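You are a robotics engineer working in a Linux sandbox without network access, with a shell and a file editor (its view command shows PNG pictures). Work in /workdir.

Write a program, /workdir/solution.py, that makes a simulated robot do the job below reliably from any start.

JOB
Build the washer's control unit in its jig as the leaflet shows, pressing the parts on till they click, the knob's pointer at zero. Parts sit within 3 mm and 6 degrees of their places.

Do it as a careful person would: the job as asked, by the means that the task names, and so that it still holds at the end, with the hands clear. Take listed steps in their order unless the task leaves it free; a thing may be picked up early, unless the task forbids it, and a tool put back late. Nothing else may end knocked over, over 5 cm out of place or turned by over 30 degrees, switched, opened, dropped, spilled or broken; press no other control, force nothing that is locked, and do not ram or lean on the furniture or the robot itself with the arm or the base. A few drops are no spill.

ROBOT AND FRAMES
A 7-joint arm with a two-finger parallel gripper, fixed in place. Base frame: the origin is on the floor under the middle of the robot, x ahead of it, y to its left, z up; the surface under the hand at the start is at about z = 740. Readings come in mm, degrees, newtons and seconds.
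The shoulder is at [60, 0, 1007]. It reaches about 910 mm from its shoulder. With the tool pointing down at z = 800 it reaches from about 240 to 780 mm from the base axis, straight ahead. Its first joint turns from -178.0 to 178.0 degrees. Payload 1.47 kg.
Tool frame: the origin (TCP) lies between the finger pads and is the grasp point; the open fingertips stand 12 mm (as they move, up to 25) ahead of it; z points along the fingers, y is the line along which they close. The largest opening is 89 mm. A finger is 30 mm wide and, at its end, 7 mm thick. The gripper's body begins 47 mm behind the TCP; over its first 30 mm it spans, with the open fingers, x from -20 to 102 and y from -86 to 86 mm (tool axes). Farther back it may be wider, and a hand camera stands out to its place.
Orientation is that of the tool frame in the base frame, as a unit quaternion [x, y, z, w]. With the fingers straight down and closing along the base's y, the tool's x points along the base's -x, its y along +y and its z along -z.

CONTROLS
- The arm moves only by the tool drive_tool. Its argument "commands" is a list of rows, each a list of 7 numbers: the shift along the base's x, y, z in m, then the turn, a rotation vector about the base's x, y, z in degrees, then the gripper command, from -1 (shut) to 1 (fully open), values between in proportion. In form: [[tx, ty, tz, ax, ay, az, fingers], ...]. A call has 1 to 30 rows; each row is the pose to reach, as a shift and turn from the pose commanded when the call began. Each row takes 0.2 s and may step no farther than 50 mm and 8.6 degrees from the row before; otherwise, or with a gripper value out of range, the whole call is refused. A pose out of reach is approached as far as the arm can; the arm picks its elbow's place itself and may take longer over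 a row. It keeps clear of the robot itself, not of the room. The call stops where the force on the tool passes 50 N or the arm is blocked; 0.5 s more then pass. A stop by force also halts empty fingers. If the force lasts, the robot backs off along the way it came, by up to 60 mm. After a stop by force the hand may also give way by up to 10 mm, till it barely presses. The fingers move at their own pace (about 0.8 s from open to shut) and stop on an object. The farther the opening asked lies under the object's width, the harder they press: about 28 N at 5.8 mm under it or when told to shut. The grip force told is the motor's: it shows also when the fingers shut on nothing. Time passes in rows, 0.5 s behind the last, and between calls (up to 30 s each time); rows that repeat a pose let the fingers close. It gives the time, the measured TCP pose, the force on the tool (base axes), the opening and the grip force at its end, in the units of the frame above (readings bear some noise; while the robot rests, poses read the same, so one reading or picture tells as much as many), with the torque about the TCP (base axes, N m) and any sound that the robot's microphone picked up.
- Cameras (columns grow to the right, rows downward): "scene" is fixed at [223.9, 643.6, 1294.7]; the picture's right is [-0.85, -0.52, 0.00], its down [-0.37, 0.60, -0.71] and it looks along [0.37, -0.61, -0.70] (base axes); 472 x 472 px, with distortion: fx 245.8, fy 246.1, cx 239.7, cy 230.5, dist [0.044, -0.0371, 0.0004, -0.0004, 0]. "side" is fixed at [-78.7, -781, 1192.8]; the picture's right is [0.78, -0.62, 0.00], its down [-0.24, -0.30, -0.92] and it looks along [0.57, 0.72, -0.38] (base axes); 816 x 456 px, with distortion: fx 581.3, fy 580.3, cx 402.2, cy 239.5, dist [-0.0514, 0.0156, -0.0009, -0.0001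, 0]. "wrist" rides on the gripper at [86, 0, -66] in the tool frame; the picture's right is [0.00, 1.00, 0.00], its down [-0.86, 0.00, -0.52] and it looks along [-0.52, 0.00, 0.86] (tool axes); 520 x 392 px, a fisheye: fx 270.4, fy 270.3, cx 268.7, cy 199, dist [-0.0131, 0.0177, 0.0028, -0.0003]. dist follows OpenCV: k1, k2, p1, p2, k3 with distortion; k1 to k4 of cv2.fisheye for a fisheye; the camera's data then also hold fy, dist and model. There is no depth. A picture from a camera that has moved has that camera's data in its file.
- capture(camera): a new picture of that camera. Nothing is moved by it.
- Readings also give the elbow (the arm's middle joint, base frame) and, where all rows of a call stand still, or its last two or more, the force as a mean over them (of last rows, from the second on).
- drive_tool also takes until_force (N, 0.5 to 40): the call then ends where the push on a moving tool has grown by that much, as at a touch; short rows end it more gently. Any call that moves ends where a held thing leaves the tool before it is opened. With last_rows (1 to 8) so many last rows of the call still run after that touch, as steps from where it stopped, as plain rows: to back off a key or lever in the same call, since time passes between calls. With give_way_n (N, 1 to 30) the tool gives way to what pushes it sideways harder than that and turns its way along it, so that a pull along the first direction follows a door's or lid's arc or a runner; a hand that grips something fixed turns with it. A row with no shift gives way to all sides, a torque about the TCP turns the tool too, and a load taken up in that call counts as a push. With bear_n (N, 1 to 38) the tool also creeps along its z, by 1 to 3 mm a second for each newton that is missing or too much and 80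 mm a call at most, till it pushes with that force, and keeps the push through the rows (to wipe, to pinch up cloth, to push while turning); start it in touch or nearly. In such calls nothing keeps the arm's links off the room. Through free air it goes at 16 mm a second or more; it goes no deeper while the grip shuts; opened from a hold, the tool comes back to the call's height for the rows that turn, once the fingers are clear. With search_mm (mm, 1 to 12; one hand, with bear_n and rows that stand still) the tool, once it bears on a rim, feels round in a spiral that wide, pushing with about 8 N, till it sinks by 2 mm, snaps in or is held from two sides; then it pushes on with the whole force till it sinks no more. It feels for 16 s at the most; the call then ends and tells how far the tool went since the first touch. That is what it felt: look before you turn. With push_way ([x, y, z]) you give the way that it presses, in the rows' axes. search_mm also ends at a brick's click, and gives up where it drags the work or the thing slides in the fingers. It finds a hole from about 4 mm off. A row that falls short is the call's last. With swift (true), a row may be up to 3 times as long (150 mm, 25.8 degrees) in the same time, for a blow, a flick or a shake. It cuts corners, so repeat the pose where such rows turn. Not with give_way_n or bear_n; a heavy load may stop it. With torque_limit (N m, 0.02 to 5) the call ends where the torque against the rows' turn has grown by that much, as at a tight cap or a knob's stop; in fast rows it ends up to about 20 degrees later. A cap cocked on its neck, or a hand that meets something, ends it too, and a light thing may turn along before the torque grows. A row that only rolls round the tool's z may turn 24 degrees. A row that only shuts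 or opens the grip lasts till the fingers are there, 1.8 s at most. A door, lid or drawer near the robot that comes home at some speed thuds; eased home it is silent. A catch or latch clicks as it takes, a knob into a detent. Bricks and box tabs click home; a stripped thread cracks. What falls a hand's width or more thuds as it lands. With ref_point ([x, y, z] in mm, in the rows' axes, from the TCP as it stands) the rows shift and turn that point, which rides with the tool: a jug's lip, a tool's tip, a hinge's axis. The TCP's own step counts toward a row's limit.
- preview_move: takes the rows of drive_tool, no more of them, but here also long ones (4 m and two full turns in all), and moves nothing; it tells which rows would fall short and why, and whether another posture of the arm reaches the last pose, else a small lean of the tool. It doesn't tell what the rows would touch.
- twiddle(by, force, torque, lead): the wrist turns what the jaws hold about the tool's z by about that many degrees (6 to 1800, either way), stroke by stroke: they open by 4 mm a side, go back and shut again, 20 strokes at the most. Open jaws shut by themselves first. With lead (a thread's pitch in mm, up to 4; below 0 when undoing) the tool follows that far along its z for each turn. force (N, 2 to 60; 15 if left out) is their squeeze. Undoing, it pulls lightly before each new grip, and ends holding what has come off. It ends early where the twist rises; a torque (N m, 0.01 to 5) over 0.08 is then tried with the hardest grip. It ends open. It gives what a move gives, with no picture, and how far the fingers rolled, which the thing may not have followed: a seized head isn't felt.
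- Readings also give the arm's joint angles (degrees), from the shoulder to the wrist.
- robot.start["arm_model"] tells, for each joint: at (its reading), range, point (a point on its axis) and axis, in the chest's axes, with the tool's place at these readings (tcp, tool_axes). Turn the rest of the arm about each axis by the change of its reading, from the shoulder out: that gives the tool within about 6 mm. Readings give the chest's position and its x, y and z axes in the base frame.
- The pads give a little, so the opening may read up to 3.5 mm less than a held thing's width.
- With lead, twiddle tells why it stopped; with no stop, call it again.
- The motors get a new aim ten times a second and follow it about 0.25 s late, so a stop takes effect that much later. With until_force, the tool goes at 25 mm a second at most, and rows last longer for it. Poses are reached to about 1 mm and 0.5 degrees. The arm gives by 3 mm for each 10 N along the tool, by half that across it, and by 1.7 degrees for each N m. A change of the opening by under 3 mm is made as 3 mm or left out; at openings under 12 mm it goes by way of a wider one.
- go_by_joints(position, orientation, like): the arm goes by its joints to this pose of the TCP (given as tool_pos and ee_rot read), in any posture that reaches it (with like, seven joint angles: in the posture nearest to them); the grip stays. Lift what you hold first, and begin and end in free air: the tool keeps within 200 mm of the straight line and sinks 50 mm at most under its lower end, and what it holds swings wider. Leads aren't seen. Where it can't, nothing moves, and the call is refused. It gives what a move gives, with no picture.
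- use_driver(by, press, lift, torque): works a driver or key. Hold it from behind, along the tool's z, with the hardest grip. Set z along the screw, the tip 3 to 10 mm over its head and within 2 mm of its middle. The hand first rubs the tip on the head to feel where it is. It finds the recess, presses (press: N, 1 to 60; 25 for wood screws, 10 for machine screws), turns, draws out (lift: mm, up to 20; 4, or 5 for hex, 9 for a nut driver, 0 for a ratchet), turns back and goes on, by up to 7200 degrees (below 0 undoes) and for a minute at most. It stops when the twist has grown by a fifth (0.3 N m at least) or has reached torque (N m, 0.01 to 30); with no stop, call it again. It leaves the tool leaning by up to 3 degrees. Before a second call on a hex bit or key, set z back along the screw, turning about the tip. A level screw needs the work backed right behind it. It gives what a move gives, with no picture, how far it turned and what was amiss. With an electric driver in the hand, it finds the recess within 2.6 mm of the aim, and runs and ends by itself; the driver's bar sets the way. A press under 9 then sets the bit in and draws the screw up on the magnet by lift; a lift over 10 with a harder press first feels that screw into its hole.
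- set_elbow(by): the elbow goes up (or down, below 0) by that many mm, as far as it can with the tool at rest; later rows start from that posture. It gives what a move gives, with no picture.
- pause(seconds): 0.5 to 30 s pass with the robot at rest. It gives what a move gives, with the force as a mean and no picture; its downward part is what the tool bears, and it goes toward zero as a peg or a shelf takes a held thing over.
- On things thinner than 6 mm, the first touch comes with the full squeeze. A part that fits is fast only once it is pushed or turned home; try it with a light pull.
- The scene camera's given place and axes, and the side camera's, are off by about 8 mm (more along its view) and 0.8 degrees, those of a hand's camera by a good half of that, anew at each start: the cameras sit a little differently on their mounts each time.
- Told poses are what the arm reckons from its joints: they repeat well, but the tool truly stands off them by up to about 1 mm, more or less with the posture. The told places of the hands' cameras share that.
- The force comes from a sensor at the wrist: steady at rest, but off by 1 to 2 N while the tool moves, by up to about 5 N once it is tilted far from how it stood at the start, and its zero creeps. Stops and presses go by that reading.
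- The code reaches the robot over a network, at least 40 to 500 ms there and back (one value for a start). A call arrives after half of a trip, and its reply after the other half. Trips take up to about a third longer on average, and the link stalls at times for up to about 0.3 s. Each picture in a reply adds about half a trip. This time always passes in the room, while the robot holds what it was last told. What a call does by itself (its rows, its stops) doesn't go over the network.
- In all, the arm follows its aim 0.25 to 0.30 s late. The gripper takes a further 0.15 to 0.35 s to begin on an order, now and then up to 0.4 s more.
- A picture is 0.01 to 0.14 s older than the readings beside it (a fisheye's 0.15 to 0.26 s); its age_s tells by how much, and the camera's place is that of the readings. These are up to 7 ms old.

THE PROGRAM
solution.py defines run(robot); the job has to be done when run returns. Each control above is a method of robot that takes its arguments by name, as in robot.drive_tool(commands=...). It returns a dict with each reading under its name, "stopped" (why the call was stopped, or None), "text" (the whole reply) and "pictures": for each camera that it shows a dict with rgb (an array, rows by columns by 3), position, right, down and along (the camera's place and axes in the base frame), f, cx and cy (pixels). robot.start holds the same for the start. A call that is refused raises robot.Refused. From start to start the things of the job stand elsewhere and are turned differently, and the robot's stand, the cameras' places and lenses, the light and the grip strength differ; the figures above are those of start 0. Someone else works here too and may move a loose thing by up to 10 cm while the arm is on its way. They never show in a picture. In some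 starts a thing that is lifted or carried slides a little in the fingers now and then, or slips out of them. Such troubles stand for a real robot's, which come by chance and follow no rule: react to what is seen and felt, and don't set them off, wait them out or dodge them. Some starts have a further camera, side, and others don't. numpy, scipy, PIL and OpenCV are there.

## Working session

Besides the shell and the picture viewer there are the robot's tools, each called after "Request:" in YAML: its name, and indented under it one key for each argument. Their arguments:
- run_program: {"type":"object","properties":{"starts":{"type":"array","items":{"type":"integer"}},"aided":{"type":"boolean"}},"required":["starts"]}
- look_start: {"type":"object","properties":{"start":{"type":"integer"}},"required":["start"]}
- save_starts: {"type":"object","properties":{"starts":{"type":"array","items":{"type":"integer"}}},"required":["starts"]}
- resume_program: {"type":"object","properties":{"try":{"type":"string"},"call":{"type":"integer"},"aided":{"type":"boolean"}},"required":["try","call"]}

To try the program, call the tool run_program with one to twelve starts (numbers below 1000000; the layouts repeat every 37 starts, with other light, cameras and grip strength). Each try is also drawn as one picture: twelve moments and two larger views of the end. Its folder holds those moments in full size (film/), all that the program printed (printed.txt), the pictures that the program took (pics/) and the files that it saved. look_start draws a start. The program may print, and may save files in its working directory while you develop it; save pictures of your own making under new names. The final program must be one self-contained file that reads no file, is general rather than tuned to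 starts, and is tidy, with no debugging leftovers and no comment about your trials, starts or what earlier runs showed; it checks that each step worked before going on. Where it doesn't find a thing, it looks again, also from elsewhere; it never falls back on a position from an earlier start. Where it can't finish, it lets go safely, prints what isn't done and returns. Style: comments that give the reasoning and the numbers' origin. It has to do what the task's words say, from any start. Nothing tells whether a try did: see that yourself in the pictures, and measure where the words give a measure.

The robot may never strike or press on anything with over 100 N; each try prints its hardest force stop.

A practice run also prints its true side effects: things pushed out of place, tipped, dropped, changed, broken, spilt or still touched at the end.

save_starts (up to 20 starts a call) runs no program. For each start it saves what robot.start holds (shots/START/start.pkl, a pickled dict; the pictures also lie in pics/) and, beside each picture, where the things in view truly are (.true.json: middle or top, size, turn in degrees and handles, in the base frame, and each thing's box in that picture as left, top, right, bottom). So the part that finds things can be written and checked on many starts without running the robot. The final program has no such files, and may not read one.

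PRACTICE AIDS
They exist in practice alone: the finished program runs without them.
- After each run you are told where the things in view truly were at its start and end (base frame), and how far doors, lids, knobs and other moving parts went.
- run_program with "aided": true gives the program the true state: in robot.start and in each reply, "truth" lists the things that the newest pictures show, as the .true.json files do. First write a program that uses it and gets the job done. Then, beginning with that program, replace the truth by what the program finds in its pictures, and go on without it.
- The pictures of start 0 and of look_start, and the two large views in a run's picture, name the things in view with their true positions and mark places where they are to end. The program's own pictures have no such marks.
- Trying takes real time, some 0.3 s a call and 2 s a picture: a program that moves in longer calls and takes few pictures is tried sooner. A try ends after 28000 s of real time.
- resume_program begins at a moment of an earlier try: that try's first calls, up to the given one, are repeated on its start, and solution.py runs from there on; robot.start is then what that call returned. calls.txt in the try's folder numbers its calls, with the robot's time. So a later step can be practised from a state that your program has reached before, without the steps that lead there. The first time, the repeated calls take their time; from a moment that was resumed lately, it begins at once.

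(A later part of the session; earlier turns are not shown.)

Request:
run_program:
  starts: [22,23,24,25,26,1,2,4]
  aided: true

```text
start 22: the program ran to its end; ended at 1923 s after 1024 calls; force stops 0; side effects: none; picture: runs/021_start22/film.png
truly, at the start (base frame, mm): unit housing middle [341.0, 495.0, 748.0], turned 87.0 degrees; circuit board middle [441.0, 480.0, 750.0], turned -94.0 degrees; purple capacitor middle [364.0, -202.0, 749.0], turned -47.0 degrees; selector switch middle [452.0, -141.0, 751.0], turned 176.0 degrees; display module middle [358.0, -17.0, 748.0], turned 120.0 degrees; buzzer middle [421.0, -223.0, 748.0], turned 119.0 degrees; relay middle [489.0, -384.0, 748.0], turned -81.0 degrees; relay middle [450.0, -266.0, 748.0], turned 159.0 degrees; relay middle [644.0, 110.0, 748.0], turned 163.0 degrees; fascia middle [648.0, 511.0, 753.0], turned -108.0 degrees; display bezel middle [357.0, -135.0, 744.0], turned -19.0 degrees; dial ring middle [821.0, -178.0, 744.0], turned -145.0 degrees; programme knob middle [375.0, 40.0, 752.0], turned -71.0 degrees; red button cap middle [345.0, 87.0, 746.0], turned 80.0 degrees; grey button cap middle [711.0, 65.0, 746.0], turned 1.0 degrees; grey button cap middle [528.0, -70.0, 746.0], turned -136.0 degrees
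truly, at the end (base frame, mm): unit housing middle [505.0, 150.0, 759.0], turned -90.0 degrees; circuit board middle [506.0, 140.0, 767.0], turned -90.0 degrees; purple capacitor middle [506.0, 249.0, 768.0], turned -2.0 degrees; selector switch middle [506.0, 214.0, 777.0], turned 0.0 degrees; display module middle [506.0, 140.0, 768.0], turned 90.0 degrees; buzzer middle [505.0, 102.0, 767.0], turned -69.0 degrees; relay middle [505.0, 30.0, 768.0], turned 90.0 degrees; relay middle [505.0, 54.0, 768.0], turned -90.0 degrees; relay middle [505.0, 78.0, 768.0], turned -90.0 degrees; fascia middle [505.0, 140.0, 776.0], turned -90.0 degrees; display bezel middle [505.0, 140.0, 787.0], turned -90.0 degrees; dial ring middle [506.0, 214.0, 787.0], turned 96.0 degrees; programme knob middle [506.0, 214.0, 795.0], turned -91.0 degrees; red button cap middle [506.0, 254.0, 788.0], turned -71.0 degrees; grey button cap middle [505.0, 50.0, 788.0], turned -44.0 degrees; grey button cap middle [505.0, 72.0, 788.0], turned 65.0 degrees

start 23: the program ran to its end; ended at 1602 s after 979 calls; force stops 0; side effects: none; picture: runs/021_start23/film.png
truly, at the start (base frame, mm): unit housing middle [355.0, 272.0, 748.0], turned -91.0 degrees; circuit board middle [439.0, 347.0, 750.0], turned -88.0 degrees; purple capacitor middle [359.0, 12.0, 749.0], turned -70.0 degrees; selector switch middle [443.0, -241.0, 751.0], turned 22.0 degrees; display module middle [643.0, -449.0, 748.0], turned -75.0 degrees; buzzer middle [459.0, -504.0, 748.0], turned 21.0 degrees; relay middle [585.0, -95.0, 748.0], turned -117.0 degrees; relay middle [360.0, -35.0, 748.0], turned 86.0 degrees; relay middle [606.0, -153.0, 748.0], turned -95.0 degrees; fascia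 middle [595.0, 404.0, 753.0], turned -117.0 degrees; display bezel middle [391.0, -351.0, 744.0], turned 107.0 degrees; dial ring middle [286.0, -106.0, 744.0], turned -101.0 degrees; programme knob middle [500.0, -289.0, 752.0], turned 126.0 degrees; red button cap middle [598.0, -6.0, 746.0], turned 39.0 degrees; grey button cap middle [574.0, 33.0, 746.0], turned -16.0 degrees; grey button cap middle [316.0, -328.0, 746.0], turned 117.0 degrees
truly, at the end (base frame, mm): unit housing middle [454.0, 0.0, 759.0], turned -90.0 degrees; circuit board middle [455.0, -9.0, 767.0], turned -90.0 degrees; purple capacitor middle [455.0, 100.0, 768.0], turned -176.0 degrees; selector switch middle [455.0, 65.0, 777.0], turned 180.0 degrees; display module middle [455.0, -9.0, 768.0], turned -90.0 degrees; buzzer middle [455.0, -47.0, 767.0], turned -144.0 degrees; relay middle [455.0, -119.0, 768.0], turned -90.0 degrees; relay middle [455.0, -71.0, 768.0], turned -90.0 degrees; relay middle [455.0, -95.0, 768.0], turned 90.0 degrees; fascia middle [454.0, -9.0, 776.0], turned -90.0 degrees; display bezel middle [454.0, -9.0, 787.0], turned -90.0 degrees; dial ring middle [454.0, 65.0, 787.0], turned -31.0 degrees; programme knob middle [455.0, 65.0, 795.0], turned -90.0 degrees; red button cap middle [454.0, 105.0, 788.0], turned 9.0 degrees; grey button cap middle [454.0, -55.0, 788.0], turned 59.0 degrees; grey button cap middle [454.0, -77.0, 788.0], turned -12.0 degrees

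start 24: the program ran to its end; ended at 330 s after 198 calls; force stops 0; side effects: none; picture: runs/021_start24/film.png
truly, at the start (base frame, mm): unit housing middle [45.0, 476.0, 748.0], turned 148.0 degrees; circuit board middle [65.0, 648.0, 750.0], turned 134.0 degrees; purple capacitor middle [439.0, 409.0, 749.0], turned 82.0 degrees; selector switch middle [712.0, 167.0, 751.0], turned -104.0 degrees; display module middle [486.0, 150.0, 748.0], turned -97.0 degrees; buzzer middle [544.0, 162.0, 748.0], turned 120.0 degrees; relay middle [630.0, -114.0, 748.0], turned 50.0 degrees; relay middle [231.0, 300.0, 748.0], turned 26.0 degrees; relay middle [453.0, 498.0, 748.0], turned -115.0 degrees; fascia middle [272.0, 685.0, 753.0], turned 160.0 degrees; display bezel middle [556.0, 51.0, 744.0], turned -61.0 degrees; dial ring middle [523.0, 411.0, 744.0], turned -65.0 degrees; programme knob middle [827.0, 133.0, 752.0], turned -35.0 degrees; red button cap middle [437.0, 16.0, 746.0], turned -127.0 degrees; grey button cap middle [311.0, 247.0, 746.0], turned -122.0 degrees; grey button cap middle [639.0, 156.0, 746.0], turned -175.0 degrees
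truly, at the end (base frame, mm): unit housing middle [161.0, 361.0, 750.0], turned -84.0 degrees; circuit board middle [65.0, 648.0, 750.0], turned 134.0 degrees; purple capacitor middle [439.0, 409.0, 749.0], turned 82.0 degrees; selector switch middle [712.0, 167.0, 751.0], turned -104.0 degrees; display module middle [486.0, 150.0, 748.0], turned -97.0 degrees; buzzer middle [544.0, 162.0, 748.0], turned 120.0 degrees; relay middle [630.0, -114.0, 748.0], turned 50.0 degrees; relay middle [185.0, 285.0, 749.0], turned 8.0 degrees; relay middle [453.0, 498.0, 748.0], turned -115.0 degrees; fascia middle [272.0, 685.0, 753.0], turned 160.0 degrees; display bezel middle [556.0, 51.0, 744.0], turned -61.0 degrees; dial ring middle [523.0, 411.0, 744.0], turned -65.0 degrees; programme knob middle [827.0, 133.0, 752.0], turned -35.0 degrees; red button cap middle [437.0, 16.0, 746.0], turned -127.0 degrees; grey button cap middle [311.0, 247.0, 746.0], turned -122.0 degrees; grey button cap middle [639.0, 156.0, 746.0], turned -175.0 degrees
Stopped: no housing was found. Not fitted: housing, circuit board, capacitor, selector switch, display module, buzzer, relay, relay, relay, fascia, dial ring, display bezel, programme knob, red cap, grey cap, grey cap, grey cap, green cap

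start 25: the program ran to its end; ended at 1129 s after 752 calls; force stops 0; side effects: none; picture: runs/021_start25/film.png
truly, at the start (base frame, mm): unit housing middle [66.0, 511.0, 748.0], turned -63.0 degrees; circuit board middle [110.0, 637.0, 750.0], turned -49.0 degrees; purple capacitor middle [541.0, 268.0, 749.0], turned -41.0 degrees; selector switch middle [606.0, 377.0, 751.0], turned 63.0 degrees; display module middle [252.0, 369.0, 748.0], turned -47.0 degrees; buzzer middle [543.0, 198.0, 748.0], turned 129.0 degrees; relay middle [211.0, 320.0, 748.0], turned -175.0 degrees; relay middle [778.0, 148.0, 748.0], turned -28.0 degrees; relay middle [649.0, 308.0, 748.0], turned 90.0 degrees; fascia middle [245.0, 712.0, 753.0], turned 114.0 degrees; display bezel middle [340.0, 269.0, 744.0], turned -32.0 degrees; dial ring middle [562.0, 19.0, 744.0], turned -112.0 degrees; programme knob middle [534.0, 465.0, 752.0], turned -26.0 degrees; red button cap middle [455.0, 195.0, 746.0], turned 65.0 degrees; grey button cap middle [447.0, 239.0, 746.0], turned 109.0 degrees; grey button cap middle [581.0, 85.0, 746.0], turned -129.0 degrees
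truly, at the end (base frame, mm): unit housing middle [357.0, 428.0, 759.0], turned -45.0 degrees; circuit board middle [364.0, 422.0, 767.0], turned -45.0 degrees; purple capacitor middle [287.0, 499.0, 768.0], turned -117.0 degrees; selector switch middle [311.0, 474.0, 777.0], turned -135.0 degrees; display module middle [364.0, 422.0, 768.0], turned -45.0 degrees; buzzer middle [391.0, 395.0, 767.0], turned -111.0 degrees; relay middle [408.0, 378.0, 768.0], turned -45.0 degrees; relay middle [442.0, 344.0, 768.0], turned 135.0 degrees; relay middle [425.0, 361.0, 768.0], turned 135.0 degrees; fascia middle [364.0, 421.0, 776.0], turned -45.0 degrees; display bezel middle [340.0, 269.0, 744.0], turned -32.0 degrees; dial ring middle [311.0, 474.0, 788.0], turned -156.0 degrees; programme knob middle [534.0, 465.0, 752.0], turned -26.0 degrees; red button cap middle [455.0, 195.0, 746.0], turned 65.0 degrees; grey button cap middle [447.0, 239.0, 746.0], turned 109.0 degrees; grey button cap middle [581.0, 85.0, 746.0], turned -129.0 degrees
Stopped: no dial ring was found. Not fitted: dial ring, display bezel, programme knob, red cap, grey cap, grey cap, grey cap, green cap

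start 26: the program ran to its end; ended at 763 s after 433 calls; force stops 0; side effects: none; picture: runs/021_start26/film.png
truly, at the start (base frame, mm): unit housing middle [-14.0, 626.0, 748.0], turned -35.0 degrees; circuit board middle [84.0, 716.0, 750.0], turned 132.0 degrees; purple capacitor middle [149.0, 436.0, 749.0], turned 178.0 degrees; selector switch middle [754.0, 147.0, 751.0], turned -120.0 degrees; display module middle [324.0, 262.0, 748.0], turned 27.0 degrees; buzzer middle [609.0, 78.0, 748.0], turned 5.0 degrees; relay middle [516.0, 235.0, 748.0], turned 127.0 degrees; relay middle [441.0, 287.0, 748.0], turned 27.0 degrees; relay middle [260.0, 310.0, 748.0], turned 63.0 degrees; fascia middle [299.0, 679.0, 753.0], turned -28.0 degrees; display bezel middle [492.0, 119.0, 744.0], turned -88.0 degrees; dial ring middle [510.0, 553.0, 744.0], turned 35.0 degrees; programme knob middle [564.0, 476.0, 752.0], turned 71.0 degrees; red button cap middle [602.0, 221.0, 746.0], turned -94.0 degrees; grey button cap middle [467.0, 476.0, 746.0], turned -35.0 degrees; grey button cap middle [318.0, 194.0, 746.0], turned -67.0 degrees
truly, at the end (base frame, mm): unit housing middle [323.0, 463.0, 759.0], turned -45.0 degrees; circuit board middle [330.0, 456.0, 767.0], turned -45.0 degrees; purple capacitor middle [253.0, 533.0, 768.0], turned 42.0 degrees; selector switch middle [278.0, 508.0, 777.0], turned 135.0 degrees; display module middle [330.0, 456.0, 768.0], turned 135.0 degrees; buzzer middle [382.0, 421.0, 765.0], turned -130.0 degrees; relay middle [516.0, 235.0, 748.0], turned 127.0 degrees; relay middle [441.0, 287.0, 748.0], turned 27.0 degrees; relay middle [260.0, 310.0, 748.0], turned 63.0 degrees; fascia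 middle [299.0, 679.0, 753.0], turned -28.0 degrees; display bezel middle [492.0, 119.0, 744.0], turned -88.0 degrees; dial ring middle [510.0, 553.0, 744.0], turned 35.0 degrees; programme knob middle [564.0, 476.0, 752.0], turned 71.0 degrees; red button cap middle [602.0, 221.0, 746.0], turned -94.0 degrees; grey button cap middle [467.0, 476.0, 746.0], turned -35.0 degrees; grey button cap middle [318.0, 194.0, 746.0], turned -67.0 degrees
Stopped: no buzzer was found. Not fitted: buzzer, relay, relay, relay, fascia, dial ring, display bezel, programme knob, red cap, grey cap, grey cap, grey cap, green cap

start 1: the program ran to its end; ended at 2072 s after 1563 calls; force stops 0; side effects: none; picture: runs/021_start1/film.png
truly, at the start (base frame, mm): unit housing middle [417.0, 480.0, 748.0], turned -76.0 degrees; circuit board middle [544.0, 502.0, 750.0], turned -95.0 degrees; purple capacitor middle [427.0, -155.0, 749.0], turned 51.0 degrees; selector switch middle [708.0, 24.0, 751.0], turned -35.0 degrees; display module middle [501.0, -254.0, 748.0], turned 98.0 degrees; buzzer middle [553.0, -300.0, 748.0], turned 17.0 degrees; relay middle [453.0, -361.0, 748.0], turned 141.0 degrees; relay middle [439.0, -116.0, 748.0], turned -21.0 degrees; relay middle [676.0, 117.0, 748.0], turned -138.0 degrees; fascia middle [744.0, 506.0, 753.0], turned -175.0 degrees; display bezel middle [397.0, -361.0, 744.0], turned 132.0 degrees; dial ring middle [435.0, 173.0, 744.0], turned -103.0 degrees; programme knob middle [808.0, -236.0, 752.0], turned -56.0 degrees; red button cap middle [692.0, -96.0, 746.0], turned 148.0 degrees; grey button cap middle [632.0, -79.0, 746.0], turned -95.0 degrees; grey button cap middle [517.0, -367.0, 746.0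], turned 107.0 degrees
truly, at the end (base frame, mm): unit housing middle [555.0, 151.0, 759.0], turned -90.0 degrees; circuit board middle [555.0, 141.0, 767.0], turned -90.0 degrees; purple capacitor middle [556.0, 250.0, 768.0], turned -25.0 degrees; selector switch middle [556.0, 215.0, 777.0], turned 180.0 degrees; display module middle [563.0, -46.0, 748.0], turned -91.0 degrees; buzzer middle [553.0, -300.0, 748.0], turned 17.0 degrees; relay middle [453.0, -361.0, 748.0], turned 141.0 degrees; relay middle [439.0, -116.0, 748.0], turned -21.0 degrees; relay middle [676.0, 117.0, 748.0], turned -138.0 degrees; fascia middle [744.0, 506.0, 753.0], turned -175.0 degrees; display bezel middle [397.0, -361.0, 744.0], turned 132.0 degrees; dial ring middle [435.0, 173.0, 744.0], turned -103.0 degrees; programme knob middle [808.0, -236.0, 752.0], turned -56.0 degrees; red button cap middle [692.0, -96.0, 746.0], turned 148.0 degrees; grey button cap middle [632.0, -79.0, 746.0], turned -95.0 degrees; grey button cap middle [517.0, -367.0, 746.0], turned 107.0 degrees
Stopped: no display module was found. Not fitted: display module, buzzer, relay, relay, relay, fascia, dial ring, display bezel, programme knob, red cap, grey cap, grey cap, grey cap, green cap

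start 2: the program ran to its end; ended at 1576 s after 992 calls; force stops 0; side effects: wj spin on the floor; picture: runs/021_start2/film.png
truly, at the start (base frame, mm): unit housing middle [81.0, 580.0, 748.0], turned -46.0 degrees; circuit board middle [170.0, 717.0, 750.0], turned -58.0 degrees; purple capacitor middle [244.0, 451.0, 749.0], turned 177.0 degrees; selector switch middle [588.0, 336.0, 751.0], turned -131.0 degrees; display module middle [577.0, 55.0, 748.0], turned -106.0 degrees; buzzer middle [308.0, 336.0, 748.0], turned -67.0 degrees; relay middle [490.0, 246.0, 748.0], turned 84.0 degrees; relay middle [305.0, 290.0, 748.0], turned -110.0 degrees; relay middle [347.0, 270.0, 748.0], turned 87.0 degrees; fascia middle [302.0, 758.0, 753.0], turned -34.0 degrees; display bezel middle [670.0, 327.0, 744.0], turned 98.0 degrees; dial ring middle [699.0, 244.0, 744.0], turned 109.0 degrees; programme knob middle [561.0, 219.0, 752.0], turned 27.0 degrees; red button cap middle [462.0, 567.0, 746.0], turned -176.0 degrees; grey button cap middle [575.0, 380.0, 746.0], turned -139.0 degrees; grey button cap middle [390.0, 347.0, 746.0], turned 74.0 degrees
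truly, at the end (base frame, mm): unit housing middle [357.0, 498.0, 759.0], turned -45.0 degrees; circuit board middle [364.0, 491.0, 767.0], turned -45.0 degrees; purple capacitor middle [287.0, 568.0, 768.0], turned 132.0 degrees; selector switch middle [312.0, 543.0, 777.0], turned -135.0 degrees; display module middle [364.0, 491.0, 768.0], turned -45.0 degrees; buzzer middle [391.0, 464.0, 767.0], turned 22.0 degrees; relay middle [441.0, 413.0, 768.0], turned 135.0 degrees; relay middle [408.0, 447.0, 768.0], turned -46.0 degrees; relay middle [424.0, 430.0, 768.0], turned 135.0 degrees; fascia middle [364.0, 491.0, 776.0], turned -45.0 degrees; display bezel middle [364.0, 491.0, 787.0], turned 135.0 degrees; dial ring middle [311.0, 543.0, 787.0], turned 13.0 degrees; programme knob middle [312.0, 543.0, 795.0], turned -45.0 degrees; red button cap middle [283.0, 572.0, 788.0], turned 78.0 degrees; grey button cap middle [412.0, 443.0, 788.0], turned -49.0 degrees; grey button cap middle [737.0, 755.0, 6.0], turned -70.0 degrees
Stopped: no grey cap was found. Not fitted: grey cap, green cap

start 4: the program ran to its end; ended at 1274 s after 759 calls; force stops 0; side effects: none; picture: runs/021_start4/film.png
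truly, at the start (base frame, mm): unit housing middle [81.0, 597.0, 748.0], turned -29.0 degrees; circuit board middle [195.0, 641.0, 750.0], turned -48.0 degrees; purple capacitor middle [559.0, 179.0, 749.0], turned 157.0 degrees; selector switch middle [585.0, 129.0, 751.0], turned 39.0 degrees; display module middle [649.0, 46.0, 748.0], turned -57.0 degrees; buzzer middle [333.0, 309.0, 748.0], turned 38.0 degrees; relay middle [688.0, 405.0, 748.0], turned 19.0 degrees; relay middle [589.0, 505.0, 748.0], turned 118.0 degrees; relay middle [697.0, 295.0, 748.0], turned 12.0 degrees; fascia middle [296.0, 742.0, 753.0], turned 161.0 degrees; display bezel middle [502.0, 160.0, 744.0], turned 55.0 degrees; dial ring middle [476.0, 548.0, 744.0], turned 28.0 degrees; programme knob middle [734.0, 252.0, 752.0], turned -88.0 degrees; red button cap middle [583.0, 266.0, 746.0], turned -47.0 degrees; grey button cap middle [435.0, 590.0, 746.0], turned 100.0 degrees; grey button cap middle [417.0, 272.0, 746.0], turned 170.0 degrees
truly, at the end (base frame, mm): unit housing middle [428.0, 428.0, 759.0], turned -45.0 degrees; circuit board middle [435.0, 422.0, 767.0], turned -45.0 degrees; purple capacitor middle [358.0, 499.0, 768.0], turned 97.0 degrees; selector switch middle [383.0, 474.0, 777.0], turned 135.0 degrees; display module middle [435.0, 422.0, 768.0], turned -45.0 degrees; buzzer middle [462.0, 395.0, 767.0], turned 158.0 degrees; relay middle [479.0, 378.0, 768.0], turned 135.0 degrees; relay middle [496.0, 361.0, 768.0], turned -45.0 degrees; relay middle [513.0, 344.0, 768.0], turned 135.0 degrees; fascia middle [435.0, 421.0, 776.0], turned -45.0 degrees; display bezel middle [435.0, 421.0, 787.0], turned 135.0 degrees; dial ring middle [383.0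, 474.0, 787.0], turned -76.0 degrees; programme knob middle [383.0, 474.0, 795.0], turned -45.0 degrees; red button cap middle [354.0, 502.0, 788.0], turned -92.0 degrees; grey button cap middle [467.0, 389.0, 788.0], turned 176.0 degrees; grey button cap middle [483.0, 373.0, 788.0], turned 89.0 degrees
```

```bash
cd /workdir; ls; ls src dev; wc -l src/*.py
```

```text
__pycache__
dev
pics
runs
shots
solution.py
src
start0
tmp
dev:
ba.py
collect.py
core.py
debug.py
dims.py
ev.py
exp.py
exp2.py
kin0.py
lib0.py
lib1.py
meas.py
mk.sh
mos.py
rec.sh
seg.py
story.sh
t1.py
t2.py
t3.py
t4.py
t_bench.py
t_cover.py
t_data.py
t_fit.py
t_held.py
t_leaf.py
t_leaf2.py
t_long.py
t_plan.py
t_planall.py
t_rec.py
t_small.py
t_stock.py

src:
a_head.py
b_geom.py
c_shape.py
d_view.py
e_fit.py
f_parts.py
g_bench.py
h_kin.py
i_plan.py
j_build.py
    10 src/a_head.py
    78 src/b_geom.py
   148 src/c_shape.py
   102 src/d_view.py
   168 src/e_fit.py
   134 src/f_parts.py
   411 src/g_bench.py
   165 src/h_kin.py
   248 src/i_plan.py
   560 src/j_build.py
  2024 total
```

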